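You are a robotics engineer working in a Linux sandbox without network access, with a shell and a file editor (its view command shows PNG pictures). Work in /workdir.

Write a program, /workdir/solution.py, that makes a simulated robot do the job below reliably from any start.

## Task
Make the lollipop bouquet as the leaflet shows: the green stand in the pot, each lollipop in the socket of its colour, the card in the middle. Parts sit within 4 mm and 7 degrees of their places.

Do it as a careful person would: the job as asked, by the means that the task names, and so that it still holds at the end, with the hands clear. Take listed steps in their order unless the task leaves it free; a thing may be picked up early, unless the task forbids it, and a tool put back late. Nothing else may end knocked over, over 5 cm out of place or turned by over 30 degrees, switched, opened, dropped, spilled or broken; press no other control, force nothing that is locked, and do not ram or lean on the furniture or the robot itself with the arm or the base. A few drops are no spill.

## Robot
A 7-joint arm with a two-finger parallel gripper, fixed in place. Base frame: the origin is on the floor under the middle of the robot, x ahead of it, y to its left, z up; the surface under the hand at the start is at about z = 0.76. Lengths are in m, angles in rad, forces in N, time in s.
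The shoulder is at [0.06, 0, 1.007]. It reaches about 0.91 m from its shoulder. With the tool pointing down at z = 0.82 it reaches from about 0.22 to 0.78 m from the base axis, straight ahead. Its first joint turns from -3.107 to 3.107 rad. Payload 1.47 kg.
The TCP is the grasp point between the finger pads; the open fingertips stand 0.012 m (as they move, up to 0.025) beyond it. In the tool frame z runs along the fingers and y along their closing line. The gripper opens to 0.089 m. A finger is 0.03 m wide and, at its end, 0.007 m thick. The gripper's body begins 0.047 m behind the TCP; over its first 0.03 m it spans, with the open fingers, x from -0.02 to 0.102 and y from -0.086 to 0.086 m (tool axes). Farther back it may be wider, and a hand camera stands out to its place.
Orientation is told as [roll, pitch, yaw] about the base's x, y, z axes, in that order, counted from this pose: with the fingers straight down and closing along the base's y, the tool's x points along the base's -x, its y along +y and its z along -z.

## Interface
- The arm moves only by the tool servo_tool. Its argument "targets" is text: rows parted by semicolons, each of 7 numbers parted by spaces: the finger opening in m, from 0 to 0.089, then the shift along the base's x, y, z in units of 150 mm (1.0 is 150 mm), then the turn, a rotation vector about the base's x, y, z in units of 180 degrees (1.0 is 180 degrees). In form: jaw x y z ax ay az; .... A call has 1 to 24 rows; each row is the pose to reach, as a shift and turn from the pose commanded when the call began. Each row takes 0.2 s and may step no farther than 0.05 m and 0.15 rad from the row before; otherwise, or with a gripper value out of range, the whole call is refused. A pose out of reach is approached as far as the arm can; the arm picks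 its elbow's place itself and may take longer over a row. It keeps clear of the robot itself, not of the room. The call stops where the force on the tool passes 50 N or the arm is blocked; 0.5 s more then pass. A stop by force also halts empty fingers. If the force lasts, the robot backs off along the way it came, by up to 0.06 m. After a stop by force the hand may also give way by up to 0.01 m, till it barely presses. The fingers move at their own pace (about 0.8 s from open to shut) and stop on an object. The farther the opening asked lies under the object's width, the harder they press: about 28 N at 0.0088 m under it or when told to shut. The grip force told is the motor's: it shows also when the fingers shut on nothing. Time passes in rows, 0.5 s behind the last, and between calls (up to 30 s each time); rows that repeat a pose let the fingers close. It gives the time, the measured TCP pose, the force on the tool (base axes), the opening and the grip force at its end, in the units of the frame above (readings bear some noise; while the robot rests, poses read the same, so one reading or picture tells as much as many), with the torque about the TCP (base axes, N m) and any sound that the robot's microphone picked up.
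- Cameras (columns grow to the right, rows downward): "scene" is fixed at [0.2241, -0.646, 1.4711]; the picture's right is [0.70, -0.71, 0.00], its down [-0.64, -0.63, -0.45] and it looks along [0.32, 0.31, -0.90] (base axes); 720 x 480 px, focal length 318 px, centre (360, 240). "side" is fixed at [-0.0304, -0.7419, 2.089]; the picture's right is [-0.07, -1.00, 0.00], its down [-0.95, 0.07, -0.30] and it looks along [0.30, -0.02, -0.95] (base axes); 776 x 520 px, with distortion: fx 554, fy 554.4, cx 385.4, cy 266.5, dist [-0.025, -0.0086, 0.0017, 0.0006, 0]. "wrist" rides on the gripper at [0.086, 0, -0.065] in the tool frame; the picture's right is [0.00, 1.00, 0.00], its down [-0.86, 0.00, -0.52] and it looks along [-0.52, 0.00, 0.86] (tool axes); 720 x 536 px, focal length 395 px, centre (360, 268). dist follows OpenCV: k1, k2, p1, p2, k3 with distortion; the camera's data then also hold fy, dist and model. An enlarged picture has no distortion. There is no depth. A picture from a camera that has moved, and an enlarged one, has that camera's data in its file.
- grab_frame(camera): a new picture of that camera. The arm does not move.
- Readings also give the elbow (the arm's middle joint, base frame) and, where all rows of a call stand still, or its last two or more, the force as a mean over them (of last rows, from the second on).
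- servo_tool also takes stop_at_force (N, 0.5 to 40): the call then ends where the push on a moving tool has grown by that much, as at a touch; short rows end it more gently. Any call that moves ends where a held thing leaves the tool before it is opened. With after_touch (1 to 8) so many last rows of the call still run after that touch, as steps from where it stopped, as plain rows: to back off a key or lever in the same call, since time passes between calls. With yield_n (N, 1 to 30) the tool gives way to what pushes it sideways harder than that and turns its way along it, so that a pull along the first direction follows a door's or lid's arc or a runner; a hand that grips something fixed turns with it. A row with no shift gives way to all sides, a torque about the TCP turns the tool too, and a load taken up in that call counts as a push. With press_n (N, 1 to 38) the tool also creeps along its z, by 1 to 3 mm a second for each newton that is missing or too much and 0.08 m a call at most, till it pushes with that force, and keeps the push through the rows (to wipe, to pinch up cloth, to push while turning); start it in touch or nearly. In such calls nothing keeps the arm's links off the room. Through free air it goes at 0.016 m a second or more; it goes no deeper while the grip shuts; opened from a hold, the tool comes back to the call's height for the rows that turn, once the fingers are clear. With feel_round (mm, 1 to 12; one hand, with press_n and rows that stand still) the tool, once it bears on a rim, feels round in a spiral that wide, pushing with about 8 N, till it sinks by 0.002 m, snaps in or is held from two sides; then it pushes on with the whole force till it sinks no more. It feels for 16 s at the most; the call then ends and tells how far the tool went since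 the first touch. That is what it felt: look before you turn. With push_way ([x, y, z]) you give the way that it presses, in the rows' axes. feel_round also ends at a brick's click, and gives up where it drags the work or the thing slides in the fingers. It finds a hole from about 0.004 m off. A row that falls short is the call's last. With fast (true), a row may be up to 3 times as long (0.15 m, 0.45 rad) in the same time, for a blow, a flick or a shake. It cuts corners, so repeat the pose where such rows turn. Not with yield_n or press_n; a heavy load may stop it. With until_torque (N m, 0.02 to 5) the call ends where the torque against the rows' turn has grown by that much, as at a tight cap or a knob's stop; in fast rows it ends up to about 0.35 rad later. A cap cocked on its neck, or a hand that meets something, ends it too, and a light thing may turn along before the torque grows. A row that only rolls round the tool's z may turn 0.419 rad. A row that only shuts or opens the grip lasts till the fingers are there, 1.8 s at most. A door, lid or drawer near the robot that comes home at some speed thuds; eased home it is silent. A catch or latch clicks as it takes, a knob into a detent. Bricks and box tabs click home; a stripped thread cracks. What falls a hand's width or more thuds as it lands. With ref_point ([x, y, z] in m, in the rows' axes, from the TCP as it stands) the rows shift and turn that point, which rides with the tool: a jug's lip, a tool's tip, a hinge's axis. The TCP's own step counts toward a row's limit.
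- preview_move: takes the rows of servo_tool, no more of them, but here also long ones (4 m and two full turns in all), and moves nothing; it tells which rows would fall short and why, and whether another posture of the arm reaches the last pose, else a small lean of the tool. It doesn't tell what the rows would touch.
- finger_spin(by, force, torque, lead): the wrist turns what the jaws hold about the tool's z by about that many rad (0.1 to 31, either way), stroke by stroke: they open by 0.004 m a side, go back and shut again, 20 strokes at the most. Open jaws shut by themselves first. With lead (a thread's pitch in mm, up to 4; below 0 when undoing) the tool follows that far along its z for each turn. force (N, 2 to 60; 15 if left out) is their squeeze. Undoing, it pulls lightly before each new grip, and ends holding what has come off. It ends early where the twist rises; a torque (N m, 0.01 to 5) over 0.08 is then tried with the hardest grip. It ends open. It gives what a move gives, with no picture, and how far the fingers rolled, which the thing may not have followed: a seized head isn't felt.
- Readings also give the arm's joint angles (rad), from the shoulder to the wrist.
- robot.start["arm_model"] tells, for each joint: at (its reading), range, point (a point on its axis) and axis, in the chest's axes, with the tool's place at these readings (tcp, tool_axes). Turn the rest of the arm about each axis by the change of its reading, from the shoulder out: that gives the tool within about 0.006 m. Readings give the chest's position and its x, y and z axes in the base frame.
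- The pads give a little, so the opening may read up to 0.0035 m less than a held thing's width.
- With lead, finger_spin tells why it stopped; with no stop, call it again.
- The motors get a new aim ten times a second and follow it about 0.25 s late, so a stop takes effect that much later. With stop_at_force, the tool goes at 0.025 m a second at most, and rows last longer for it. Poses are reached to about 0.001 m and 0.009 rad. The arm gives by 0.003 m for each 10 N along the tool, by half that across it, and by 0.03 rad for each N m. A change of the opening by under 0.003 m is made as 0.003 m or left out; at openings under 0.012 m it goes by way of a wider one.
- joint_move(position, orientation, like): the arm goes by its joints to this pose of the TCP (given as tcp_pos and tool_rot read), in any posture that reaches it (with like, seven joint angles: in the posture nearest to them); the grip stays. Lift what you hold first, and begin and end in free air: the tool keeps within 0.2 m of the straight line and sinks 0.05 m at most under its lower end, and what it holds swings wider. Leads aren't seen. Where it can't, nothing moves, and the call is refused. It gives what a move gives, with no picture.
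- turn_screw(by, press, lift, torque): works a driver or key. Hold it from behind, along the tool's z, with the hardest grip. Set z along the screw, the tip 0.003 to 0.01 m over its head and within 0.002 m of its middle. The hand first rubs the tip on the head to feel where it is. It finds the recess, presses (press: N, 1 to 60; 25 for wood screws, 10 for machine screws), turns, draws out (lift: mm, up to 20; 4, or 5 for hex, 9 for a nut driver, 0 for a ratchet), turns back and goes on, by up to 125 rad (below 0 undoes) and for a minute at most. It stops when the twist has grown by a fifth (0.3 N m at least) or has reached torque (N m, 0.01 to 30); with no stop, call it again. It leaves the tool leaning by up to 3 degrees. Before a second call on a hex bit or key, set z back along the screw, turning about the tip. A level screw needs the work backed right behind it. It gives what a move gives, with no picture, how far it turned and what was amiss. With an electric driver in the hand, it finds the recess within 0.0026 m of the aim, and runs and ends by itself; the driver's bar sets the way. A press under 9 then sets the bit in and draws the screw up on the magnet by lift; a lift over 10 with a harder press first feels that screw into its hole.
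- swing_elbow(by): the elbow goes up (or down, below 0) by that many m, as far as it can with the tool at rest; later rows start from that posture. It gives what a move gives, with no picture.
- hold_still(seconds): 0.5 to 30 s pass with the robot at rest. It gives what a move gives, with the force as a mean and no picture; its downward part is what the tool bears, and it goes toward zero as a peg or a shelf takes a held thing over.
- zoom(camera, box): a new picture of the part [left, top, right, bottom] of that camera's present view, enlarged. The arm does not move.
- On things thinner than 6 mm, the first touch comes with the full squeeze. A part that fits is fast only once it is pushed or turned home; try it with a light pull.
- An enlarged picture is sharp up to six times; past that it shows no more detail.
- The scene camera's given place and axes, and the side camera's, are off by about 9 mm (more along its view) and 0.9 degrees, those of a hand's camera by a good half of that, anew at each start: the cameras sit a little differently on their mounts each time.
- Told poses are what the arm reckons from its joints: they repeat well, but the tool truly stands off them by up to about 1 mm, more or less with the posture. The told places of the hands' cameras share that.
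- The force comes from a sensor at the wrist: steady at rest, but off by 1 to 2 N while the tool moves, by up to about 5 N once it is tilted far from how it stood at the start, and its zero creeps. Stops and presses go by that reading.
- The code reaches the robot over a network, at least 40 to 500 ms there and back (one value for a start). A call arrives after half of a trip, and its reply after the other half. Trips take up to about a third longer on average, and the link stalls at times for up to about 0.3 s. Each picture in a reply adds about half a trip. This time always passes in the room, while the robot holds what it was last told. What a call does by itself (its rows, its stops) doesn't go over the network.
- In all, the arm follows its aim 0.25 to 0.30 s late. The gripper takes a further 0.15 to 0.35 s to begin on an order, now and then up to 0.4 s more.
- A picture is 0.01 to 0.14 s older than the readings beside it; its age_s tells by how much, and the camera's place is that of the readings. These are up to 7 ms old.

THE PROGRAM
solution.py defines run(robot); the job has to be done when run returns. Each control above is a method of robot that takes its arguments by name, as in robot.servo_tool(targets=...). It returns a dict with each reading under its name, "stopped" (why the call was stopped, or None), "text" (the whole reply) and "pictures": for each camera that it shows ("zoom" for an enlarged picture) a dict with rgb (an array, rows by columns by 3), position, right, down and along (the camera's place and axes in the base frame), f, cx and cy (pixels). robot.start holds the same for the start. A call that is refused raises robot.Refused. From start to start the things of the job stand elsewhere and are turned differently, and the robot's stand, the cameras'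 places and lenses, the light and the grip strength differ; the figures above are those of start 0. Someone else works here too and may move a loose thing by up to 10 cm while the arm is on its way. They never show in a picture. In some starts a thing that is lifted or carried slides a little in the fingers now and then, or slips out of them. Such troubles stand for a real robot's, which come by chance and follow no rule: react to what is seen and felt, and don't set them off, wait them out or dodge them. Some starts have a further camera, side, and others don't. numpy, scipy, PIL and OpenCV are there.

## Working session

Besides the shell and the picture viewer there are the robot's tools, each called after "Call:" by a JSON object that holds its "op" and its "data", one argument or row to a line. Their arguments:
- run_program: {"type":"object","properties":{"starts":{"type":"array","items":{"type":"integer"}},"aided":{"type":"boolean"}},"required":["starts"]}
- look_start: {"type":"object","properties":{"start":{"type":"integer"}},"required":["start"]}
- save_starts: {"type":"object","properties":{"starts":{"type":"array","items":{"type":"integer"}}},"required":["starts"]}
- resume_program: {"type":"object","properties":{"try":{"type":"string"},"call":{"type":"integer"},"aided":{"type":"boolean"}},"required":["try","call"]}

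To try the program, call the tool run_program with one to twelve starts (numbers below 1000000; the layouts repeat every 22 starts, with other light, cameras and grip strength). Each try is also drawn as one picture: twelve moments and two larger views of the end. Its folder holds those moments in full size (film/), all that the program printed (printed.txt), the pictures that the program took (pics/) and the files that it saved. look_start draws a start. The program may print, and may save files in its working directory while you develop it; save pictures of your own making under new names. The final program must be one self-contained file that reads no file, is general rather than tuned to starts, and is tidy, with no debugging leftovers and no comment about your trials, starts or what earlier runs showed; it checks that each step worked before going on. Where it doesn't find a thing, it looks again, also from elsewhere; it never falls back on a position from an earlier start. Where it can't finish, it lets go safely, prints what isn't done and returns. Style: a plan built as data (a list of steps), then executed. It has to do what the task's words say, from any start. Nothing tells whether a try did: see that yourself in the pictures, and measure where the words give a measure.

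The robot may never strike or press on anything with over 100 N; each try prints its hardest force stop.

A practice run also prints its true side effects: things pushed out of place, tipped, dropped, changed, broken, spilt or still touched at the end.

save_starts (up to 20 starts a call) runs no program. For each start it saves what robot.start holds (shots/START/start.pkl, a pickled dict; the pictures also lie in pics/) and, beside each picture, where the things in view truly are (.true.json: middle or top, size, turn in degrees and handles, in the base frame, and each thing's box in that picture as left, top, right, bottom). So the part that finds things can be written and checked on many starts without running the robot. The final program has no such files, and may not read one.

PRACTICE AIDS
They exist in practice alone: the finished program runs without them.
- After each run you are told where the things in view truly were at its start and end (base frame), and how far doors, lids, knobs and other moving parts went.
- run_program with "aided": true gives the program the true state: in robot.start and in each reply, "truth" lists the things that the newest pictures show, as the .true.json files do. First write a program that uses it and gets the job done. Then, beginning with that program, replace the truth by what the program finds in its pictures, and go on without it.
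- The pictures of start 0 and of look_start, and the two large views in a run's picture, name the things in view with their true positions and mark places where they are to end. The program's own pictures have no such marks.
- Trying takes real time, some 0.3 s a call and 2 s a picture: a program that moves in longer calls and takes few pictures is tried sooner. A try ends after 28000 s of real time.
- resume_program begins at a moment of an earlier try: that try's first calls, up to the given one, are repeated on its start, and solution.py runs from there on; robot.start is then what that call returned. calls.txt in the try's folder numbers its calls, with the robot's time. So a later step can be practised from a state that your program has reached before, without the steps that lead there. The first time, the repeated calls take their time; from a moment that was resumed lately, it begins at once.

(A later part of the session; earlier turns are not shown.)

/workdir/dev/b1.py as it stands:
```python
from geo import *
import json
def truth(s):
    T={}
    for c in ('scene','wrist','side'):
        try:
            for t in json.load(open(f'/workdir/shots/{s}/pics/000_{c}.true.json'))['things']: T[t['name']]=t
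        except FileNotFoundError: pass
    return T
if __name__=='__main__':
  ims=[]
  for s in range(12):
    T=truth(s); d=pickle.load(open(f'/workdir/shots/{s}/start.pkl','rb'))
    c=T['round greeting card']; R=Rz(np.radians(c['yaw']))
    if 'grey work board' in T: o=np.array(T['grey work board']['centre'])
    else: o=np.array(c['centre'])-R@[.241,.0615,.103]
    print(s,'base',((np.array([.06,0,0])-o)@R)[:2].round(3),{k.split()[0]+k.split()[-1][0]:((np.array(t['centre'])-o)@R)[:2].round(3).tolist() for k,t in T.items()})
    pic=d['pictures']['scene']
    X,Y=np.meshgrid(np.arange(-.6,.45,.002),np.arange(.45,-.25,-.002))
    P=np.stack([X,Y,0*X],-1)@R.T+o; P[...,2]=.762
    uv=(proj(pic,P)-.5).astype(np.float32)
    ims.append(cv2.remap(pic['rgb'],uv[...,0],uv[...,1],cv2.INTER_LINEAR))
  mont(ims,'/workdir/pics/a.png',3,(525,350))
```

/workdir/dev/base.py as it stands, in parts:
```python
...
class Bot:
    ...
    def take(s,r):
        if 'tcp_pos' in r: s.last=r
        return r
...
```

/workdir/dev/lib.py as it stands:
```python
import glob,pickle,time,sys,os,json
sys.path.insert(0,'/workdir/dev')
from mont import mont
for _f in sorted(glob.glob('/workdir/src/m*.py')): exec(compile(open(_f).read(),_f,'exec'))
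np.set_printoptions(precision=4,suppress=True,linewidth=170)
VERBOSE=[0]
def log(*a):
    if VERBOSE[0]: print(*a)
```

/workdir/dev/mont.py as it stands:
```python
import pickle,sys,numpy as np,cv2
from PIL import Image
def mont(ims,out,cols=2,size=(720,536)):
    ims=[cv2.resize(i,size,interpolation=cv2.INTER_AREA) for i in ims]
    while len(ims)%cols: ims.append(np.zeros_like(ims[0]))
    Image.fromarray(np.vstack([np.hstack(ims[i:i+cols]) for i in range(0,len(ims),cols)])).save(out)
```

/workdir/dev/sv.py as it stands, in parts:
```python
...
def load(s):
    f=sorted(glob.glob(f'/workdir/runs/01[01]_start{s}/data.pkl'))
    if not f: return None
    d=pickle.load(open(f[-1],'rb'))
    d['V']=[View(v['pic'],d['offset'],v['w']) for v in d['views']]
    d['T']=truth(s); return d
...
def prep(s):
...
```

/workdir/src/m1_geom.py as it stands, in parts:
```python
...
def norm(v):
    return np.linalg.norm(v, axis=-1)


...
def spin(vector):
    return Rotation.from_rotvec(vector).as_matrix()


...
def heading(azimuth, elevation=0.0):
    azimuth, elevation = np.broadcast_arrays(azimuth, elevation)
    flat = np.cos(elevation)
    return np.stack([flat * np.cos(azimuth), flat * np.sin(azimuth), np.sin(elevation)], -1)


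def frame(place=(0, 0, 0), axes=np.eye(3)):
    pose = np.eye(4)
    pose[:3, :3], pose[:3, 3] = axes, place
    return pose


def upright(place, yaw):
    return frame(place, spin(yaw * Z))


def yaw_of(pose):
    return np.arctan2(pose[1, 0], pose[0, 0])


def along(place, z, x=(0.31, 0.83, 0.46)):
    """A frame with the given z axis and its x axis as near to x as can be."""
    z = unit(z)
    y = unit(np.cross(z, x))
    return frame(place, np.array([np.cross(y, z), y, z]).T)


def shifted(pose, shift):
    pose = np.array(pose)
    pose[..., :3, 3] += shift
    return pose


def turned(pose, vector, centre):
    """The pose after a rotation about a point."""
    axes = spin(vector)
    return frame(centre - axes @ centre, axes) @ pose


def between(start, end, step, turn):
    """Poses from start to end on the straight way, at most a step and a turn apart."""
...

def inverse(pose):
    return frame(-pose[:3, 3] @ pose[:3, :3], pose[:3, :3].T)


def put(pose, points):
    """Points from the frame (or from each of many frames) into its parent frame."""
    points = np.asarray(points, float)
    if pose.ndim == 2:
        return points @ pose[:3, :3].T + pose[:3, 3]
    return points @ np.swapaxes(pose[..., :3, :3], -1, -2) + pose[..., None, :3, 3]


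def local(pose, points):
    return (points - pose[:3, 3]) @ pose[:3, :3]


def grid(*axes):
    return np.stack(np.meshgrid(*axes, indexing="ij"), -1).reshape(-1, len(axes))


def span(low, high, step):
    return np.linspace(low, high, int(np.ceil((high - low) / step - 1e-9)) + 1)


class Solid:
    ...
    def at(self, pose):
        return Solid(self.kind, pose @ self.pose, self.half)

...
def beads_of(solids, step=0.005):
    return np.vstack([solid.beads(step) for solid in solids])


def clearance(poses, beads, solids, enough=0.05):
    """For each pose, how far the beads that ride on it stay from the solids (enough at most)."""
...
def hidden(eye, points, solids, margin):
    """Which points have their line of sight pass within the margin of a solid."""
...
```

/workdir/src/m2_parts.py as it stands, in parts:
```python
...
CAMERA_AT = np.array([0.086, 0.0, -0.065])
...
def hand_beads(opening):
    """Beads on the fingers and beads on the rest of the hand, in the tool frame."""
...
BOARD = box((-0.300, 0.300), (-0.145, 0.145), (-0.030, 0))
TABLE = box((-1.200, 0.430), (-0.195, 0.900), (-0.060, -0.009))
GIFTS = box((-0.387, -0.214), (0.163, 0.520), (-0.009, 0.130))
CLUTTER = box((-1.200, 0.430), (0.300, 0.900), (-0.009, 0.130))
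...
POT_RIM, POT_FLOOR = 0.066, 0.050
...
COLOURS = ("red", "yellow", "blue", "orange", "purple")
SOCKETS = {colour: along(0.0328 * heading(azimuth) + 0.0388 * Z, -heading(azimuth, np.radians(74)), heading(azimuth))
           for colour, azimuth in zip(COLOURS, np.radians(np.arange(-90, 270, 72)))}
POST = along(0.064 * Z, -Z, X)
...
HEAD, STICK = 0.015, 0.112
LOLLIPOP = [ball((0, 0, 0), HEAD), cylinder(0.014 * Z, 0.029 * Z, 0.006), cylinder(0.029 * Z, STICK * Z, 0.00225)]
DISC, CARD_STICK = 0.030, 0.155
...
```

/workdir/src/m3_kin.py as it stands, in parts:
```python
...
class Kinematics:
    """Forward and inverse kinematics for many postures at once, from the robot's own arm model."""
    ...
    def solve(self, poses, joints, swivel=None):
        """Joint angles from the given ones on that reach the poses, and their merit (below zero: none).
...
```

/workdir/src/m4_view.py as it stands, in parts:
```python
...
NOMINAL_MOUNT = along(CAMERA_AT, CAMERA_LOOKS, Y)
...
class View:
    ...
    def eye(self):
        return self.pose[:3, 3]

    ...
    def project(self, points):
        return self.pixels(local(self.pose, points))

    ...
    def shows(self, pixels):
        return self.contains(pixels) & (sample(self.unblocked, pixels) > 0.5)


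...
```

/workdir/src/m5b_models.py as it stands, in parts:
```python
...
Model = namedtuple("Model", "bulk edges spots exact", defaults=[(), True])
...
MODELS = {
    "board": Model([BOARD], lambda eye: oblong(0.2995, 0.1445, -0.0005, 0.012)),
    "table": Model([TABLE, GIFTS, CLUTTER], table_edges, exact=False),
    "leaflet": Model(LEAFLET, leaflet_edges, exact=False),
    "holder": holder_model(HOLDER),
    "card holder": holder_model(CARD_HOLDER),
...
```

```bash
cd /workdir; ls runs/003_start0/pics runs/004_start0/pics runs/005_start0/pics runs/006_start0/pics runs/007_start0/pics | head -120; cat runs/003_start0/solution.py | tail -30
```

```text
runs/003_start0/pics:
000_scene.json
000_scene.png
000_side.json
000_side.png
000_wrist.json
000_wrist.png
001_zoom.json
001_zoom.png
002_zoom.json
002_zoom.png
003_zoom.json
003_zoom.png
004_zoom.json
004_zoom.png
005_zoom.json
005_zoom.png
006_zoom.json
006_zoom.png
007_zoom.json
007_zoom.png
008_zoom.json
008_zoom.png
009_zoom.json
009_zoom.png
010_zoom.json
010_zoom.png

runs/004_start0/pics:
000_scene.json
000_scene.png
000_side.json
000_side.png
000_wrist.json
000_wrist.png
002_wrist.json
002_wrist.png
003_zoom.json
003_zoom.png
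006_wrist.json
006_wrist.png
007_zoom.json
007_zoom.png
009_wrist.json
009_wrist.png
010_zoom.json
010_zoom.png
013_wrist.json
013_wrist.png
014_zoom.json
014_zoom.png
016_wrist.json
016_wrist.png
017_zoom.json
017_zoom.png
020_wrist.json
020_wrist.png
021_zoom.json
021_zoom.png

runs/005_start0/pics:
000_scene.json
000_scene.png
000_side.json
000_side.png
000_wrist.json
000_wrist.png
002_wrist.json
002_wrist.png
003_zoom.json
003_zoom.png
005_wrist.json
005_wrist.png
006_zoom.json
006_zoom.png
009_wrist.json
009_wrist.png
010_zoom.json
010_zoom.png
014_wrist.json
014_wrist.png
015_zoom.json
015_zoom.png
018_wrist.json
018_wrist.png
019_zoom.json
019_zoom.png
021_wrist.json
021_wrist.png
022_zoom.json
022_zoom.png
025_wrist.json
025_wrist.png
026_zoom.json
026_zoom.png
028_wrist.json
028_wrist.png
029_zoom.json
029_zoom.png
032_wrist.json
032_wrist.png
033_zoom.json
033_zoom.png
035_wrist.json
035_wrist.png
036_zoom.json
036_zoom.png
039_wrist.json
039_wrist.png
040_zoom.json
040_zoom.png
042_wrist.json
042_wrist.png
043_zoom.json
043_zoom.png
047_wrist.json
047_wrist.png
048_zoom.json
048_zoom.png
050_wrist.json
import numpy as np
from PIL import Image
def run(robot):
    print(robot.start.get('truth'))
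    for n,(cam,box) in enumerate([('scene',[430,170,660,450]),('scene',[440,180,560,300]),('scene',[500,240,620,360]),('scene',[440,320,570,430]),('scene',[280,360,370,440]),('scene',[380,380,450,450]),('scene',[360,265,440,340]),('side',[280,80,480,280]),('side',[295,335,355,390]),('side',[350,275,405,330])]):
        r=robot.zoom(camera=cam,box=box)
        p=r['pictures']['zoom']
        print(r['text'],{k:v for k,v in p.items() if k!='rgb'},p['rgb'].shape)
```

```bash
cd /workdir; python3 - <<'E'
import sys; sys.path.insert(0,'dev')
from mont import *
d=pickle.load(open('runs/008_start0/data.pkl','rb'))
mont([x['pic']['rgb'] for x in d[:9]],'pics/a.png',3,(480,357))
E
```

```text
(no output)
```

View /workdir/pics/a.png

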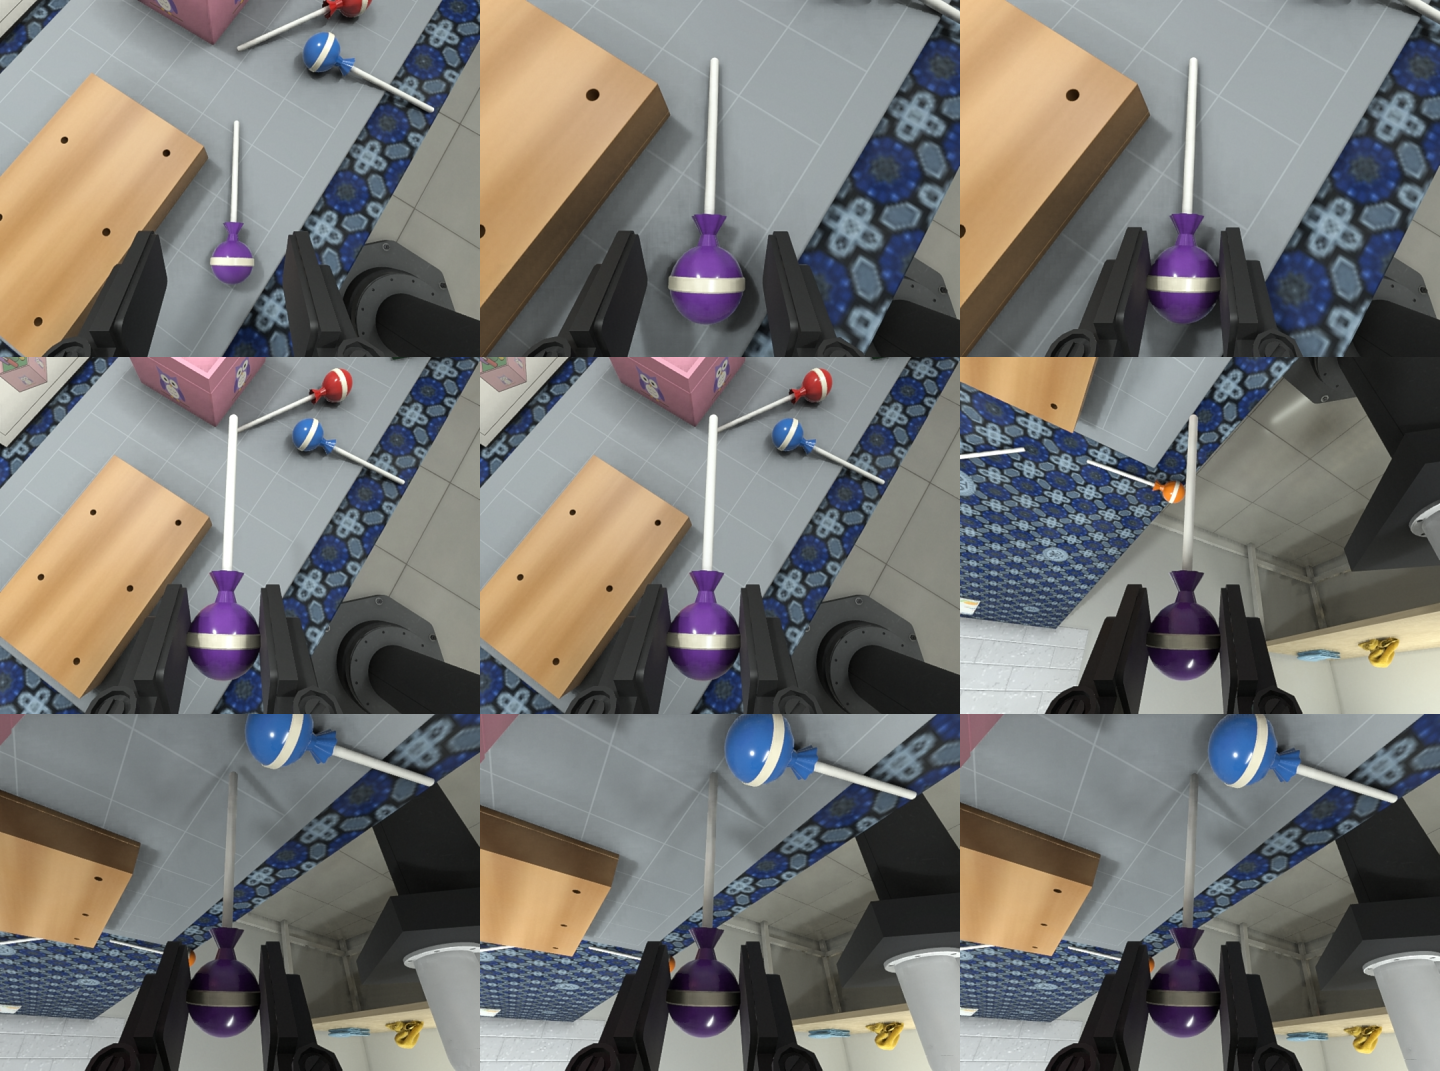

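```bash
cd /workdir; python3 - <<'E'
import sys; sys.path.insert(0,'dev')
from mont import *
import glob
f=sorted(glob.glob('runs/004_start0/pics/*zoom.png'))
mont([np.array(Image.open(x).convert('RGB')) for x in f],'pics/b.png',3,(520,387))
E
```

```text
(no output)
```

View /workdir/pics/b.png

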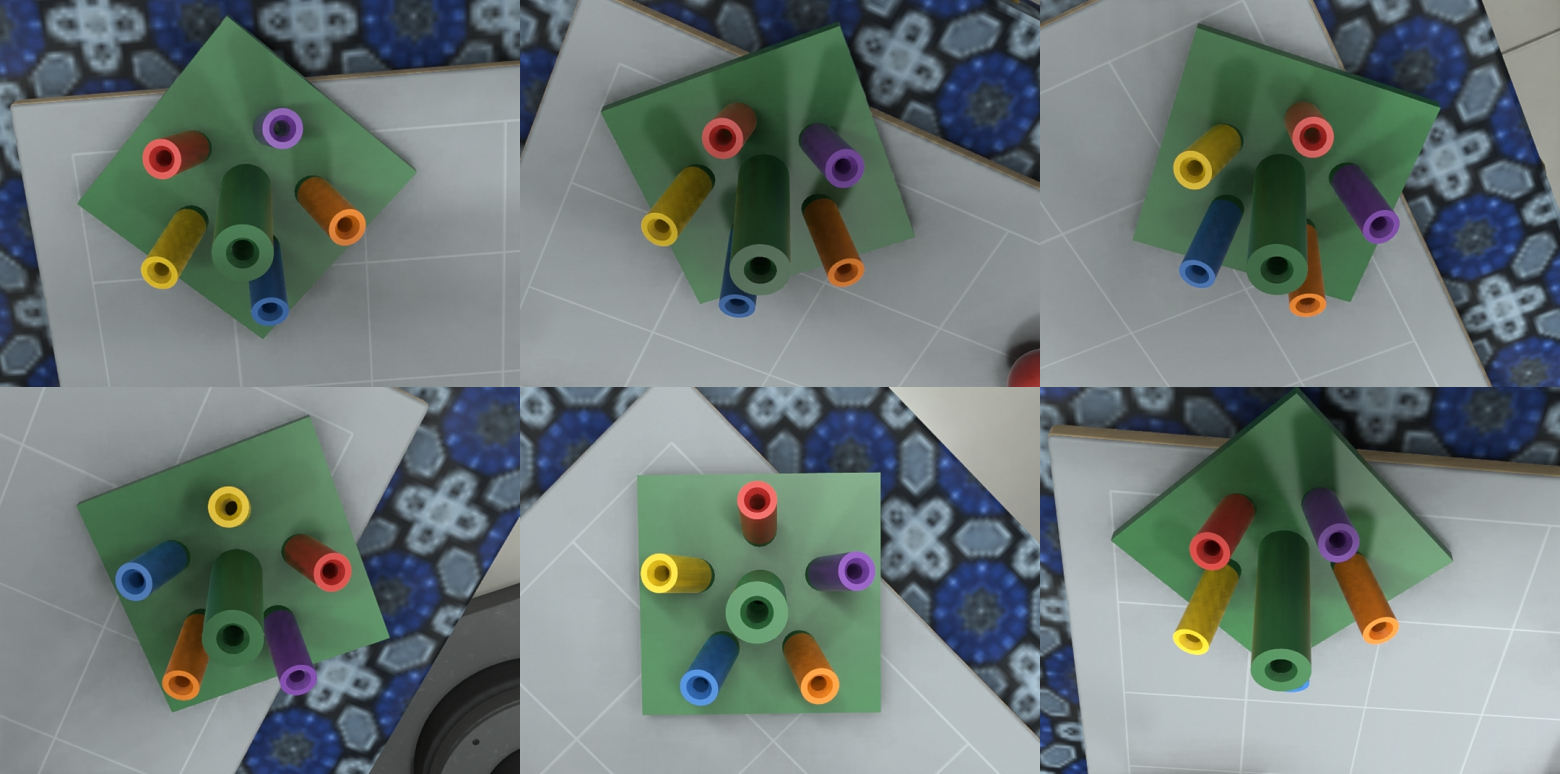

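```bash
cd /workdir; python3 - <<'E'
import sys; sys.path.insert(0,'dev')
from mont import *
import glob
f=sorted(glob.glob('runs/005_start0/pics/*zoom.png'))
print(len(f), f)
mont([np.array(Image.open(x).convert('RGB')) for x in f],'pics/b.png',5,(300,223))
E
```

```text
22 ['runs/005_start0/pics/003_zoom.png', 'runs/005_start0/pics/006_zoom.png', 'runs/005_start0/pics/010_zoom.png', 'runs/005_start0/pics/015_zoom.png', 'runs/005_start0/pics/019_zoom.png', 'runs/005_start0/pics/022_zoom.png', 'runs/005_start0/pics/026_zoom.png', 'runs/005_start0/pics/029_zoom.png', 'runs/005_start0/pics/033_zoom.png', 'runs/005_start0/pics/036_zoom.png', 'runs/005_start0/pics/040_zoom.png', 'runs/005_start0/pics/043_zoom.png', 'runs/005_start0/pics/048_zoom.png', 'runs/005_start0/pics/051_zoom.png', 'runs/005_start0/pics/055_zoom.png', 'runs/005_start0/pics/060_zoom.png', 'runs/005_start0/pics/061_zoom.png', 'runs/005_start0/pics/062_zoom.png', 'runs/005_start0/pics/063_zoom.png', 'runs/005_start0/pics/064_zoom.png', 'runs/005_start0/pics/065_zoom.png', 'runs/005_start0/pics/066_zoom.png']
```

View /workdir/runs/003_start0/pics/001_zoom.png

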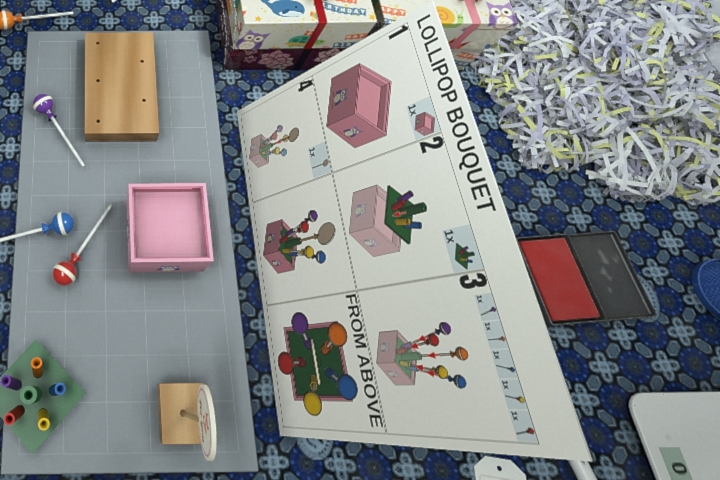

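```bash
cd /workdir; python3 - <<'E'
import re
p='src/m5b_models.py'; s=open(p).read()
s=s.replace('''    "table": Model([TABLE, GIFTS, CLUTTER], table_edges, exact=False),
''','''    "table": Model([TABLE], table_edges, exact=False),
    "gifts": Model([GIFTS, CLUTTER], table_edges, exact=False),
''')
open(p,'w').write(s)
p='src/m1_geom.py'; s=open(p).read()
s=s.replace('''def frame(place=(0, 0, 0), axes=np.eye(3)):
    pose = np.eye(4)
    pose[:3, :3], pose[:3, 3] = axes, place
    return pose
''','''def frame(place=(0, 0, 0), axes=np.eye(3)):
    """A pose, or many poses, as 4 x 4 matrices."""
    pose = np.zeros(np.shape(axes)[:-2] + (4, 4))
    pose[..., :3, :3], pose[..., :3, 3], pose[..., 3, 3] = axes, place, 1
    return pose
''')
s=s.replace('''def turned(pose, vector, centre):
    """The pose after a rotation about a point."""
    axes = spin(vector)
    return frame(centre - axes @ centre, axes) @ pose


''','')
s=s.replace('''def inverse(pose):
    return frame(-pose[:3, 3] @ pose[:3, :3], pose[:3, :3].T)
''','''def inverse(pose):
    return np.linalg.inv(pose)
''')
open(p,'w').write(s)
E
cat > src/m8_plan.py <<'E'


# ---------------------------------------------------------------- ways to hold the parts, and places for them

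# A hold grips one of a part's solids. It offers a grasp for each mix of its options, the first of each being the best:
# azimuth, lean and slant of the tool about an axis (degrees), a station on the axis, and that point's x and z in the tool.
Hold = namedtuple("Hold", "solid axis opening width from_above cost options")
ALL_ROUND = range(0, 360, 12)
HEAD_OPTIONS = ALL_ROUND, (0, 8, -8, 16, -16), (-48, -54, -42, -36, -30, -20, -10, 0, 10, 20), [0], (-0.007, 0, 0.007), (0.016, 0.020)


def plumb(pose):
    return along(pose[:3, 3], -Z, pose[:3, 2])


LOLLIPOP_HOLDS = [
    Hold(0, plumb, 0.046, 0.030, True, 0.0, HEAD_OPTIONS),
    Hold(0, plumb, 0.038, 0.030, True, 0.5, HEAD_OPTIONS),
    Hold(2, np.array, 0.018, 0.0045, True, 1.2, (ALL_ROUND, [0], (84, 70, 55, 96, 110), (0.050, 0.065, 0.080), [0], (0.018, 0.021)))]
HOLDS = {
    "stand": [Hold(1, lambda pose: pose @ POST, 0.036, 0.018, True, 0.0,
                   (ALL_ROUND, (0,), (0, 8, -8, 16, -16, 24, -24, 32, -32), (0.011, 0.007), [0], [0.015]))],
    "card": [Hold(0, np.array, 0.030, 0.004, False, 0.0, ((0, 180), [0], range(10, -60, -10), [0], [0], [0.018])),
             Hold(0, np.array, 0.030, 0.004, False, 0.1, ((0, 180), [0], range(20, 60, 5), [0], [0], [0.018])),
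             Hold(1, np.array, 0.020, 0.0058, False, 1.0, (ALL_ROUND, [0], (45, 35, 55, 65), (0.060, 0.070), [0], [0.012]))],
    **dict.fromkeys(COLOURS, LOLLIPOP_HOLDS)}
TIPS = {"stand": 0 * Z, "card": CARD_STICK * Z, **dict.fromkeys(COLOURS, STICK * Z)}


def tools_for(hold, pose):
    """The tool poses that a hold offers on a part at this pose, and their costs."""
    rows = grid(*hold.options)
    axes = Rotation.from_euler("ZXY", rows[:, :3] * [1, 1, -1], degrees=True).as_matrix()
    places = rows[:, 3:4] * Z - rows[:, 4:5] * axes[:, :, 0] - rows[:, 5:6] * axes[:, :, 2]
    return hold.axis(pose) @ frame(places, axes), hold.cost + np.abs(rows - rows[0]) @ [0, 0.025, 0.015, 20, 15, 100]


# A berth is where a part goes: its seats there, all as good, and the way in, both in the frame of the host.
# The last stretch of the way, the depth, lies in a hole.
Berth = namedtuple("Berth", "host seats way depth")
SOCKET_DEPTH, POST_DEPTH = 0.030, 0.030


def berth_in_hole(host, mouth, depth, length, rolls):
    seats = [mouth @ upright((depth - length) * Z, roll) for roll in np.radians(rolls)]
    return Berth(host, np.array(seats), mouth[:3, 2], depth)


BERTHS = {
    "stand": Berth("pot", np.array([upright(POT_FLOOR * Z, k * np.pi / 2) for k in range(4)]), -Z, POT_RIM - POT_FLOOR),
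    "card": berth_in_hole("stand", POST, POST_DEPTH, CARD_STICK, [0]),
    **{colour: berth_in_hole("stand", SOCKETS[colour], SOCKET_DEPTH, STICK, ALL_ROUND) for colour in COLOURS}}


# ---------------------------------------------------------------- choosing grasps and seats

FLOOR = ("board", "table")
Grasp = namedtuple("Grasp", "hold tool hover lift posture merit")
Delivery = namedtuple("Delivery", "seat posture merit")


def solids_of(poses, names=None, but=()):
    return [solid.at(pose) for name, pose in poses.items() if name in (names or poses) and name not in but
            for solid in MODELS[name].bulk]


def way_out(pose):
    """The shift that takes a part up: along its stick where it stands in a hole."""
    return -0.08 * pose[:3, 2] if pose[2, 2] < -0.9 else 0.08 * Z


def hover_over(tools, way, depth):
    """The shift from a seat to where the hand camera has both part and host in sight."""
    return -(depth + 0.035) * way - 0.035 * tools[..., :3, 2]


class Planner:
    """Rates the ways to take a part and to bring it to a berth, with all other things where they are."""

    def __init__(self, kinematics, poses, name):
        self.kinematics, self.poses, self.name = kinematics, poses, name
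        self.floor = solids_of(poses, FLOOR)
        self.others = solids_of(poses, but=(name, *FLOOR))
        self.beads = beads_of(MODELS[name].bulk, 0.004)

    def elbow_room(self, tools, shifts, opening, own=()):
        """How freely the hand passes from the tool poses by these shifts: 1 at best, below 0 not at all."""
        blades, body = hand_beads(opening)
        merit = np.ones(len(tools))
        for shift in shifts:
            for beads, solids, least, ample in ((blades, self.floor, 0.001, 0.002), (body, self.floor, 0.005, 0.012),
                                                (blades, own, 0.001, 0.003), (body, own, 0.003, 0.006),
                                                (blades, self.others, 0.002, 0.010), (body, self.others, 0.005, 0.022)):
                left = merit > 0
                room = clearance(shifted(tools, shift)[left], beads, solids, ample)
                merit[left] = np.minimum(merit[left], (room - least) / (ample - least))
        return merit

    def reach(self, tools, shifts):
        """The postures at the first shift, and how easily the arm goes on from there by the others."""
        postures, merit = self.kinematics.postures(shifted(tools, shifts[0]))
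        joints = postures
        for shift in shifts:
            joints, ease = self.kinematics.solve(shifted(tools, shift), joints)
            room = self.kinematics.clearance(joints, self.floor + self.others)
            merit = np.min([merit, ease, 8 * (room - 0.012)], 0)
        return postures, np.minimum(merit / 0.25 - 0.1, 1)

    def pinned(self):
        """Whether a lollipop lies on the part."""
        pose = self.poses[self.name]
        path = [shifted(pose, share * way_out(pose)) for share in span(0.04, 1, 0.03)]
        return clearance(path, self.beads, solids_of(self.poses, COLOURS, [self.name])).min() < -0.002

    def tip_shows(self, held):
        """For each pose of the part in the hand, whether the hand camera sees its tip."""
        tips = local(NOMINAL_MOUNT, (held @ np.r_[TIPS[self.name], 1])[..., :3])
        right, down = np.moveaxis(tips[..., :2] / np.maximum(tips[..., 2:], 1e-3), -1, 0)
        return (np.abs(right) < 0.5) & (down > -0.62) & (down < 0.05)

    def grasps(self, hold, aimed):
        """Grasps of this hold, about the best first; aimed ones keep the tip in sight."""
        pose = self.poses[self.name]
        tools, costs = tools_for(hold, pose)
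        own = [solid.at(pose) for index, solid in enumerate(MODELS[self.name].bulk) if index != hold.solid]
        order = np.argsort(costs, kind="stable")
        order = order[(tools[order, 2, 2] < -0.3) & (self.tip_shows(inverse(tools[order]) @ pose) | (not aimed))]
        for first in range(0, len(order), 240):
            some, cost = tools[order[first:first + 240]], costs[order[first:first + 240]]
            lift = np.tile(way_out(pose), (len(some), 1))
            hover = lift if hold.from_above else -0.08 * some[:, :3, 2]
            room = self.elbow_room(some, [share * hover for share in (0, 0.2, 0.45, 0.7, 1)], hold.opening, own)
            left = np.flatnonzero(room > 0)
            room[left] = np.min([room[left], self.elbow_room(some[left], [0], hold.width, own),
                                 self.elbow_room(some[left], [lift[left] / 2, lift[left]], hold.width)], 0)
            left = np.flatnonzero(room > 0)
            if len(left):
                postures, ease = self.reach(some[left], [hover[left], 0, lift[left]])
                merit = room[left] + ease - cost[left]
                for k in np.argsort(-merit):
                    if ease[k] > 0:
                        yield Grasp(hold, some[left[k]], hover[left[k]], lift[0], postures[k], merit[k])

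    def delivery(self, hold, held, berth):
        """The best seat for the part as it is held, or None."""
        host = self.poses[berth.host]
        goals, way = host @ berth.seats, host[:3, :3] @ berth.way
        tools = goals @ inverse(held)
        hover, back = hover_over(tools, way, berth.depth), -0.06 * tools[:, :3, 2]
        inward = [hover, (hover - berth.depth * way) / 2, -berth.depth * way, -berth.depth * way / 2, 0]
        room = np.minimum(self.elbow_room(tools, inward, hold.width),
                          self.elbow_room(tools, [0, back / 3, back], hold.opening))
        bystanders = solids_of(self.poses, but=(self.name, berth.host, "pot", *FLOOR))
        for shift in inward:
            room = np.minimum(room, 150 * (clearance(shifted(goals, shift), self.beads, bystanders) - 0.002))
        if berth.depth:
            mouth = put(goals[0], TIPS[self.name]) - (berth.depth + 0.004) * way
            room[hidden(mouth, put(tools, [CAMERA_AT])[:, 0] - berth.depth * way, self.others, 0.002)] -= 0.8
        left = np.flatnonzero(room > 0)
        if not len(left):
            return None
        postures, ease = self.reach(tools[left], [hover[left], -berth.depth * way, 0, back[left]])
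        merit = np.where(ease > 0, room[left] + ease, -1)
        best = merit.argmax()
        return Delivery(berth.seats[left[best]], postures[best], merit[best]) if merit[best] > 0 else None

    def choose(self, berth):
        """The best grasp from which the part can be brought to the berth, or None."""
        best, chosen = -np.inf, None
        for hold in HOLDS[self.name]:
            for grasp in itertools.islice(self.grasps(hold, berth.depth > 0) if best < 3.5 - hold.cost else (), 16):
                if grasp.merit + 1.8 > best:
                    delivery = self.delivery(hold, inverse(grasp.tool) @ self.poses[self.name], berth)
                    if delivery and grasp.merit + delivery.merit > best:
                        best, chosen = grasp.merit + delivery.merit, grasp
        log("  choose", self.name, berth.host, round(best, 2))
        return chosen

    def clearing(self):
        """A berth of free places on the board from which a lying lollipop is easy to take."""
        board, hold = self.poses["board"], LOLLIPOP_HOLDS[0]
        spots = np.array([along((x, y, HEAD), heading(yaw, -0.115), Z) for x, y, yaw in
                          grid(span(-0.26, 0.26, 0.04), span(-0.11, 0.11, 0.037), np.radians(range(0, 360, 30)))])
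        spots = spots[(np.abs(put(spots, [STICK * Z])[:, 0, :2]) < BOARD.half[:2] - 0.008).all(1)]
        room = clearance(board @ spots, self.beads, self.others)
        spots = spots[np.argsort(-room)[:min(120, (room > 0.012).sum())]]
        tools = board @ spots @ inverse(spots[0]) @ tools_for(hold, spots[0])[0][0]
        merit = np.minimum(self.elbow_room(tools, [0, 0.04 * Z], hold.opening), self.reach(tools, [0.08 * Z, 0])[1])
        return Berth("board", spots[np.argsort(-merit, kind="stable")[:30]], -Z, 0.0)
E
cat > dev/tplan.py <<'E'
import sys; sys.path.insert(0,'/workdir/dev')
from lib import *
W=pickle.load(open('/workdir/dev/worlds.pkl','rb'))
def desc(g,pose):
    h=inverse(g.tool)@pose
    return f"h{g.hold.solid}/{g.hold.opening*1e3:.0f} phi{np.degrees(np.arctan2(h[0,2],h[2,2])):.0f} m{g.merit:.2f}"
def sim(s,P,kin,verbose=True):
    P=dict(P); P['gifts']=P['table']; out=[]; t0=time.time(); ok=True
    def do(name,berth):
        pl=Planner(kin,P,name)
        if pl.pinned(): out.append(name+':pinned'); return False
        if berth is None: berth=pl.clearing()
        g=pl.choose(berth)
        if g is None: out.append(f'{name}>{berth.host}:none'); return False
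        d=pl.delivery(g.hold,inverse(g.tool)@P[name],berth)
        out.append(f'{name}>{berth.host} {desc(g,P[name])} d{d.merit:.2f}'); P[name]=P[berth.host]@d.seat; return True
    b=BERTHS['stand']; k=np.argmax((P['pot']@b.seats)[:,:3,1]@P['board'][:3,1]); b=b._replace(seats=b.seats[k:k+1])
    if not do('stand',b):
        near=min(COLOURS,key=lambda c:clearance(P[c],beads_of(LOLLIPOP),solids_of(P,['stand','pot']))[0])
        ok&=do(near,None) and do('stand',b)
    todo=list(COLOURS)
    for rnd in range(4):
        for c in list(todo):
            if do(c,BERTHS[c]) or (rnd and do(c,None) and do(c,BERTHS[c])): todo.remove(c)
    ok&=not todo
    ok&=do('card',BERTHS['card'])
    if verbose: print(s,ok,f'{time.time()-t0:.1f}s',' | '.join(out),flush=True)
    return ok,out
if __name__=='__main__':
  for s in [int(a) for a in sys.argv[1:]] or range(12):
    sim(s,W[s],Kinematics(pickle.load(open(f'/workdir/shots/{s}/start.pkl','rb'))))
E
python3 dev/tplan.py
```

```text
0 False 5.0s stand>pot:none | red>board h0/46 phi36 m2.00 d2.00 | stand>pot:none | red>stand h0/46 phi35 m1.99 d2.00 | yellow>stand:none | blue>stand h0/46 phi59 m1.22 d2.00 | orange>stand h0/46 phi35 m1.43 d2.00 | purple>stand h0/46 phi36 m2.00 d2.00 | yellow>stand:none | yellow>board h0/46 phi-131 m2.00 d1.95 | yellow>stand h0/46 phi35 m1.84 d1.43 | card>stand h1/20 phi55 m0.23 d1.03
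1 False 12.8s stand>pot h1/36 phi-180 m2.00 d1.92 | red>stand:none | yellow>stand h2/18 phi84 m0.04 d1.31 | blue>stand h0/46 phi35 m1.25 d1.73 | orange>stand h0/46 phi45 m1.56 d2.00 | purple>stand:none | red>stand:none | red>board h2/18 phi84 m-0.18 d2.00 | red>stand h0/46 phi35 m2.00 d2.00 | purple>stand:none | purple>board:none | purple>stand:none | purple>board:none | purple>stand:none | purple>board:none | card>stand h1/20 phi55 m0.85 d1.03
2 True 2.5s stand>pot h1/36 phi180 m2.00 d2.00 | red>stand h0/46 phi35 m2.00 d2.00 | yellow>stand h0/46 phi36 m2.00 d2.00 | blue>stand h2/18 phi84 m-0.02 d1.05 | orange>stand h2/18 phi84 m-0.34 d1.85 | purple>stand h0/46 phi36 m2.00 d2.00 | card>stand h1/20 phi55 m0.85 d1.03
3 False 10.7s stand>pot h1/36 phi180 m2.00 d2.00 | red:pinned | yellow>stand:none | blue:pinned | orange>stand h0/46 phi46 m1.29 d2.00 | purple>stand h0/46 phi34 m0.86 d2.00 | red:pinned | red:pinned | yellow>stand:none | yellow>board:none | blue:pinned | blue:pinned | red:pinned | red:pinned | yellow>stand:none | yellow>board:none | blue:pinned | blue:pinned | red:pinned | red:pinned | yellow>stand:none | yellow>board:none | blue:pinned | blue:pinned | card>stand h1/20 phi55 m0.85 d2.00
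4 True 2.0s stand>pot h1/36 phi-172 m1.88 d2.00 | red>stand h0/46 phi36 m2.00 d2.00 | yellow>stand h0/46 phi39 m1.84 d2.00 | blue>stand h0/46 phi35 m2.00 d1.98 | orange>stand h0/46 phi41 m2.00 d2.00 | purple>stand h0/46 phi42 m1.21 d2.00 | card>stand h1/20 phi55 m0.85 d0.12
5 False 10.3s stand>pot h1/36 phi-172 m1.88 d2.00 | red>stand:none | yellow>stand h0/46 phi50 m1.04 d2.00 | blue>stand h0/46 phi40 m0.60 d2.00 | orange>stand h0/46 phi36 m2.00 d2.00 | purple>stand h2/18 phi84 m-0.26 d2.00 | red>stand:none | red>board:none | red>stand:none | red>board:none | red>stand:none | red>board:none | card>stand h1/20 phi55 m0.85 d1.35
6 False 13.5s stand>pot h1/36 phi-180 m2.00 d2.00 | red>stand h0/46 phi58 m-0.15 d2.00 | yellow>stand:none | blue>stand h0/46 phi35 m1.29 d2.00 | orange>stand:none | purple>stand h0/46 phi54 m0.88 d2.00 | yellow>stand:none | yellow>board h2/18 phi96 m-0.05 d1.92 | yellow>stand h0/46 phi35 m2.00 d2.00 | orange>stand:none | orange>board:none | orange>stand:none | orange>board:none | orange>stand:none | orange>board:none | card>stand h1/20 phi55 m0.85 d1.03
7 False 3.3s stand>pot:none | red>board h0/46 phi48 m1.82 d2.00 | stand>pot:none | red>stand h0/46 phi35 m2.00 d2.00 | yellow>stand h0/46 phi41 m1.73 d2.00 | blue>stand h0/46 phi50 m0.85 d2.00 | orange>stand h0/46 phi35 m1.55 d2.00 | purple>stand h0/46 phi28 m1.75 d2.00 | card>stand:none
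8 True 4.2s stand>pot h1/36 phi-180 m2.00 d2.00 | red>stand:none | yellow>stand h2/18 phi70 m-0.09 d2.00 | blue>stand h0/46 phi28 m1.70 d2.00 | orange>stand h0/46 phi57 m0.15 d2.00 | purple>stand h0/46 phi63 m-0.10 d2.00 | red>stand h2/18 phi70 m-0.64 d1.11 | card>stand h1/20 phi55 m0.82 d1.03
9 False 25.3s stand>pot h1/36 phi-172 m1.88 d2.00 | red>stand h0/46 phi29 m0.95 d2.00 | yellow>stand:none | blue>stand:none | orange>stand:none | purple>stand:none | yellow>stand:none | yellow>board:none | blue>stand:none | blue>board:none | orange>stand:none | orange>board:none | purple>stand:none | purple>board h0/46 phi-137 m1.27 d2.00 | purple>stand h0/46 phi35 m2.00 d2.00 | yellow>stand:none | yellow>board:none | blue>stand:none | blue>board:none | orange>stand:none | orange>board:none | yellow>stand:none | yellow>board:none | blue>stand:none | blue>board:none | orange>stand:none | orange>board:none | card>stand h0/30 phi-20 m1.55 d2.00
10 False 12.1s stand>pot:none | yellow>board h2/18 phi84 m0.64 d2.00 | stand>pot:none | red>stand h2/18 phi70 m-0.75 d1.45 | yellow>stand h0/46 phi53 m1.16 d2.00 | blue>stand h0/46 phi35 m2.00 d2.00 | orange>stand:none | purple>stand:none | orange>stand:none | orange>board h0/46 phi-100 m1.00 d1.94 | orange>stand h0/46 phi35 m2.00 d2.00 | purple>stand:none | purple>board h0/46 phi94 m-0.16 d2.00 | purple>stand h0/46 phi35 m2.00 d2.00 | card>stand h1/20 phi55 m0.85 d0.31
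11 True 6.3s stand>pot h1/36 phi180 m2.00 d2.00 | red>stand h0/46 phi19 m1.09 d2.00 | yellow>stand:none | blue>stand h2/18 phi84 m-0.13 d1.05 | orange>stand h0/46 phi35 m1.41 d2.00 | purple>stand h0/46 phi41 m1.21 d2.00 | yellow>stand:none | yellow>board h0/46 phi94 m-0.03 d2.00 | yellow>stand h0/46 phi35 m2.00 d2.00 | card>stand h1/20 phi55 m0.85 d1.03
```

```bash
cd /workdir; cat > dev/dbg1.py <<'E'
from tplan import *
for s in range(12):
    P=dict(W[s]); P['gifts']=P['table']; kin=Kinematics(pickle.load(open(f'/workdir/shots/{s}/start.pkl','rb')))
    B=P['board']; f=lambda p:(local(B,p)*1e3).round().astype(int).tolist()
    print(s,'shoulder',f(kin.shoulder),'pot',f(P['pot'][:3,3])[:2],round(np.degrees(yaw_of(inverse(B)@P['pot']))),'d',round(norm((P['pot'][:3,3]-kin.shoulder)[:2]),2),'stand',f(P['stand'][:3,3]),round(norm((P['stand'][:3,3]-kin.shoulder)[:2]),2),'card d',round(norm((P['card'][:3,3]-kin.shoulder)[:2]),2))
    for n in ('stand','card'):
        pl=Planner(kin,P,n)
        print('   ',n,[(len(g:=list(pl.grasps(h,True))), len(list(pl.grasps(h,False))), desc(g[0],P[n]) if g else '') for h in HOLDS[n]])
E
cd dev; python3 dbg1.py
```

```text
0 shoulder [-133, -613, 239] pot [31, 54] 0 d 0.69 stand [220, -110, 1] 0.61 card d 0.77
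    stand [(233, 404, 'h1/36 phi180 m2.00')]
    card [(0, 0, ''), (0, 1, ''), (42, 42, 'h1/20 phi55 m0.85')]
1 shoulder [-170, -613, 238] pot [19, 3] 81 d 0.64 stand [248, -79, 1] 0.68 card d 0.79
    stand [(176, 293, 'h1/36 phi-180 m2.00')]
    card [(0, 0, ''), (0, 0, ''), (28, 28, 'h1/20 phi55 m0.80')]
2 shoulder [-132, -613, 238] pot [34, -31] 13 d 0.61 stand [165, -113, 0] 0.58 card d 0.77
    stand [(232, 415, 'h1/36 phi180 m2.00')]
    card [(0, 0, ''), (0, 1, ''), (45, 45, 'h1/20 phi55 m0.85')]
3 shoulder [-182, -613, 238] pot [-32, -6] 13 d 0.62 stand [218, -76, -1] 0.67 card d 0.8
    stand [(186, 314, 'h1/36 phi180 m2.00')]
    card [(0, 0, ''), (0, 0, ''), (36, 36, 'h1/20 phi55 m0.80')]
4 shoulder [-81, -663, 238] pot [10, -65] 67 d 0.6 stand [269, -49, 1] 0.71 card d 0.79
    stand [(93, 186, 'h1/36 phi-172 m1.88')]
    card [(0, 0, ''), (0, 0, ''), (29, 29, 'h1/20 phi45 m0.80')]
5 shoulder [-243, -613, 238] pot [28, -69] 28 d 0.61 stand [231, -86, 0] 0.71 card d 0.83
    stand [(88, 180, 'h1/36 phi-172 m1.88')]
    card [(0, 0, ''), (0, 0, ''), (24, 24, 'h1/20 phi45 m0.80')]
6 shoulder [-131, -601, 239] pot [-25, -3] 85 d 0.61 stand [207, -74, 0] 0.63 card d 0.76
    stand [(224, 390, 'h1/36 phi-180 m2.00')]
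    card [(0, 1, ''), (0, 2, ''), (39, 39, 'h1/20 phi55 m0.85')]
7 shoulder [-232, -563, 238] pot [126, 49] 42 d 0.71 stand [137, -120, 0] 0.58 card d 0.79
    stand [(228, 412, 'h1/36 phi180 m2.00')]
    card [(0, 1, ''), (0, 2, ''), (33, 33, 'h1/20 phi55 m0.85')]
8 shoulder [-132, -562, 239] pot [-17, 34] 67 d 0.61 stand [179, -50, 0] 0.6 card d 0.73
    stand [(221, 395, 'h1/36 phi-180 m2.00')]
    card [(0, 3, ''), (1, 6, 'h0/30 phi30 m1.34'), (39, 39, 'h1/20 phi55 m0.85')]
9 shoulder [-197, -463, 238] pot [-28, -15] 11 d 0.48 stand [145, 38, 0] 0.61 card d 0.69
    stand [(143, 236, 'h1/36 phi-172 m1.88')]
    card [(3, 6, 'h0/30 phi-20 m1.55'), (3, 8, 'h0/30 phi20 m1.90'), (50, 50, 'h1/20 phi55 m0.85')]
10 shoulder [-131, -613, 238] pot [123, 39] 10 d 0.7 stand [-25, -95, 0] 0.53 card d 0.77
    stand [(244, 442, 'h1/36 phi180 m2.00')]
    card [(0, 1, ''), (0, 2, ''), (34, 34, 'h1/20 phi55 m0.85')]
11 shoulder [-82, -612, 239] pot [43, -51] -2 d 0.58 stand [265, -40, 0] 0.67 card d 0.75
    stand [(172, 292, 'h1/36 phi180 m2.00')]
    card [(0, 2, ''), (0, 4, ''), (32, 32, 'h1/20 phi55 m0.80')]
```

```bash
cd /workdir; cat > dev/dbg2.py <<'E'
from tplan import *
from sv import *
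ims=[]
for s,n in [(1,'purple'),(3,'red'),(3,'yellow'),(5,'red'),(6,'orange'),(9,'yellow'),(9,'blue'),(9,'orange'),(10,'purple')]:
    P=dict(W[s]); P['gifts']=P['table']; kin=Kinematics(pickle.load(open(f'/workdir/shots/{s}/start.pkl','rb')))
    B=P['board']; f=lambda p:(local(B,p)*1e3).round().astype(int).tolist()
    pose=P[n]; print(s,n,'head',f(pose[:3,3]),'tip',f(put(pose,STICK*Z)),'d',round(norm((pose[:3,3]-kin.shoulder)[:2]),2),{m:round(clearance(pose,beads_of(LOLLIPOP),solids_of(P,[m]))[0]*1e3,1) for m in P if m!=n and clearance(pose,beads_of(LOLLIPOP),solids_of(P,[m]))[0]<.03})
    pl=Planner(kin,P,n)
    print('   ',[(len(g:=list(pl.grasps(h,False))), desc(g[0],P[n]) if g else '') for h in HOLDS[n]])
    d=prep(s); c=put(pose,.03*Z)
    v=max(d['V'],key=lambda v:-norm(v.project(c)-v.centre)-1e3*(not v.shows(v.project(c))))
    u=v.project(c); ims.append(cv2.getRectSubPix(v.rgb,(220,180),tuple(float(a) for a in u)))
mont(ims,'/workdir/pics/a.png',3,(440,360))
E
cd dev; rm -f ../pics/a.png; python3 dbg2.py
```

```text
1 purple head [-237, 77, 15] tip [-347, 77, -6] d 0.69 {'board': np.float64(0.1), 'table': np.float64(0.7), 'holder': np.float64(9.7)}
    [(0, ''), (0, ''), (0, '')]Traceback (most recent call last):
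  File "/workdir/dev/dbg2.py", line 11, in <module>
    v=max(d['V'],key=lambda v:-norm(v.project(c)-v.centre)-1e3*(not v.shows(v.project(c))))
  File "/workdir/dev/dbg2.py", line 11, in <lambda>
    v=max(d['V'],key=lambda v:-norm(v.project(c)-v.centre)-1e3*(not v.shows(v.project(c))))
                                                                    ~~~~~~~^^^^^^^^^^^^^^
  File "/workdir/src/m4_view.py", line 80, in shows
    return self.contains(pixels) & (sample(self.unblocked, pixels) > 0.5)
                                    ~~~~~~^^^^^^^^^^^^^^^^^^^^^^^^
  File "/workdir/src/m4_view.py", line 89, in sample
    return values.reshape(-1, *image.shape[2:])[:count].reshape(*np.shape(pixels)[:-1], *image.shape[2:])
           ~~~~~~~~~~~~~~~~~~~~~~~~~~~~~~~~~~~~~~~~~~~~~~~~~~~~^^^^^^^^^^^^^^^^^^^^^^^^^^^^^^^^^^^^^^^^^^
TypeError: reshape() takes exactly 1 argument (0 given)
```

```bash
cd /workdir; sed -i 's/\[:count\].reshape(\*np.shape(pixels)\[:-1\], \*image.shape\[2:\])/[:count].reshape(np.shape(pixels)[:-1] + image.shape[2:])/' src/m4_view.py; sed -i 's/round(clearance(pose,beads_of(LOLLIPOP),solids_of(P,\[m\]))\[0\]\*1e3,1)/round(float(clearance(pose,beads_of(LOLLIPOP),solids_of(P,[m]))[0])*1e3,1)/' dev/dbg2.py; cd dev; python3 dbg2.py
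```

```text
1 purple head [-237, 77, 15] tip [-347, 77, -6] d 0.69 {'board': 0.1, 'table': 0.7, 'holder': 9.7}
    [(0, ''), (0, ''), (0, '')]
3 red head [-329, 67, 7] tip [-248, 144, 3] d 0.7 {'board': 1.2, 'table': 1.3, 'yellow': 3.2, 'gifts': 18.3}
    [(496, 'h0/46 phi40 m2.00'), (560, 'h0/38 phi40 m1.50'), (0, '')]
3 yellow head [-266, 150, 15] tip [-155, 142, 8] d 0.77 {'board': 1.0, 'table': 9.2, 'red': 3.0, 'blue': 0.3, 'gifts': -1.9}
    [(0, ''), (0, ''), (0, '')]
5 red head [-293, -38, 15] tip [-280, 73, 3] d 0.58 {'board': 0.2, 'table': 9.2, 'holder': 2.6, 'yellow': 20.0, 'purple': 7.9}
    [(0, ''), (0, ''), (0, '')]
6 orange head [50, -58, 15] tip [97, 43, 3] d 0.57 {'board': 0.4, 'table': 9.4, 'pot': 16.1, 'purple': 18.2}
    [(0, ''), (0, ''), (1, 'h2/18 phi84 m-0.15')]
9 yellow head [-178, -87, 15] tip [-67, -73, 27] d 0.38 {'board': -0.1, 'table': 8.9, 'holder': 20.2, 'pot': 0.3, 'orange': -0.0}
    [(0, ''), (0, ''), (0, '')]
9 blue head [-129, 161, 5] tip [-228, 185, 52] d 0.63 {'board': 1.5, 'table': -0.9, 'leaflet': -1.6, 'gifts': -13.7}
    [(0, ''), (0, ''), (4, 'h2/18 phi70 m-0.59')]
9 orange head [-125, -97, 15] tip [-236, -112, 4] d 0.37 {'board': -0.1, 'table': 8.9, 'holder': 29.9, 'yellow': -0.1}
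    [(0, ''), (0, ''), (0, '')]
10 purple head [6, 14, 15] tip [16, 125, 3] d 0.64 {'board': -0.2, 'table': 8.8}
    [(266, 'h0/46 phi48 m0.98'), (302, 'h0/38 phi48 m0.48'), (1, 'h2/18 phi84 m-0.05')]
```

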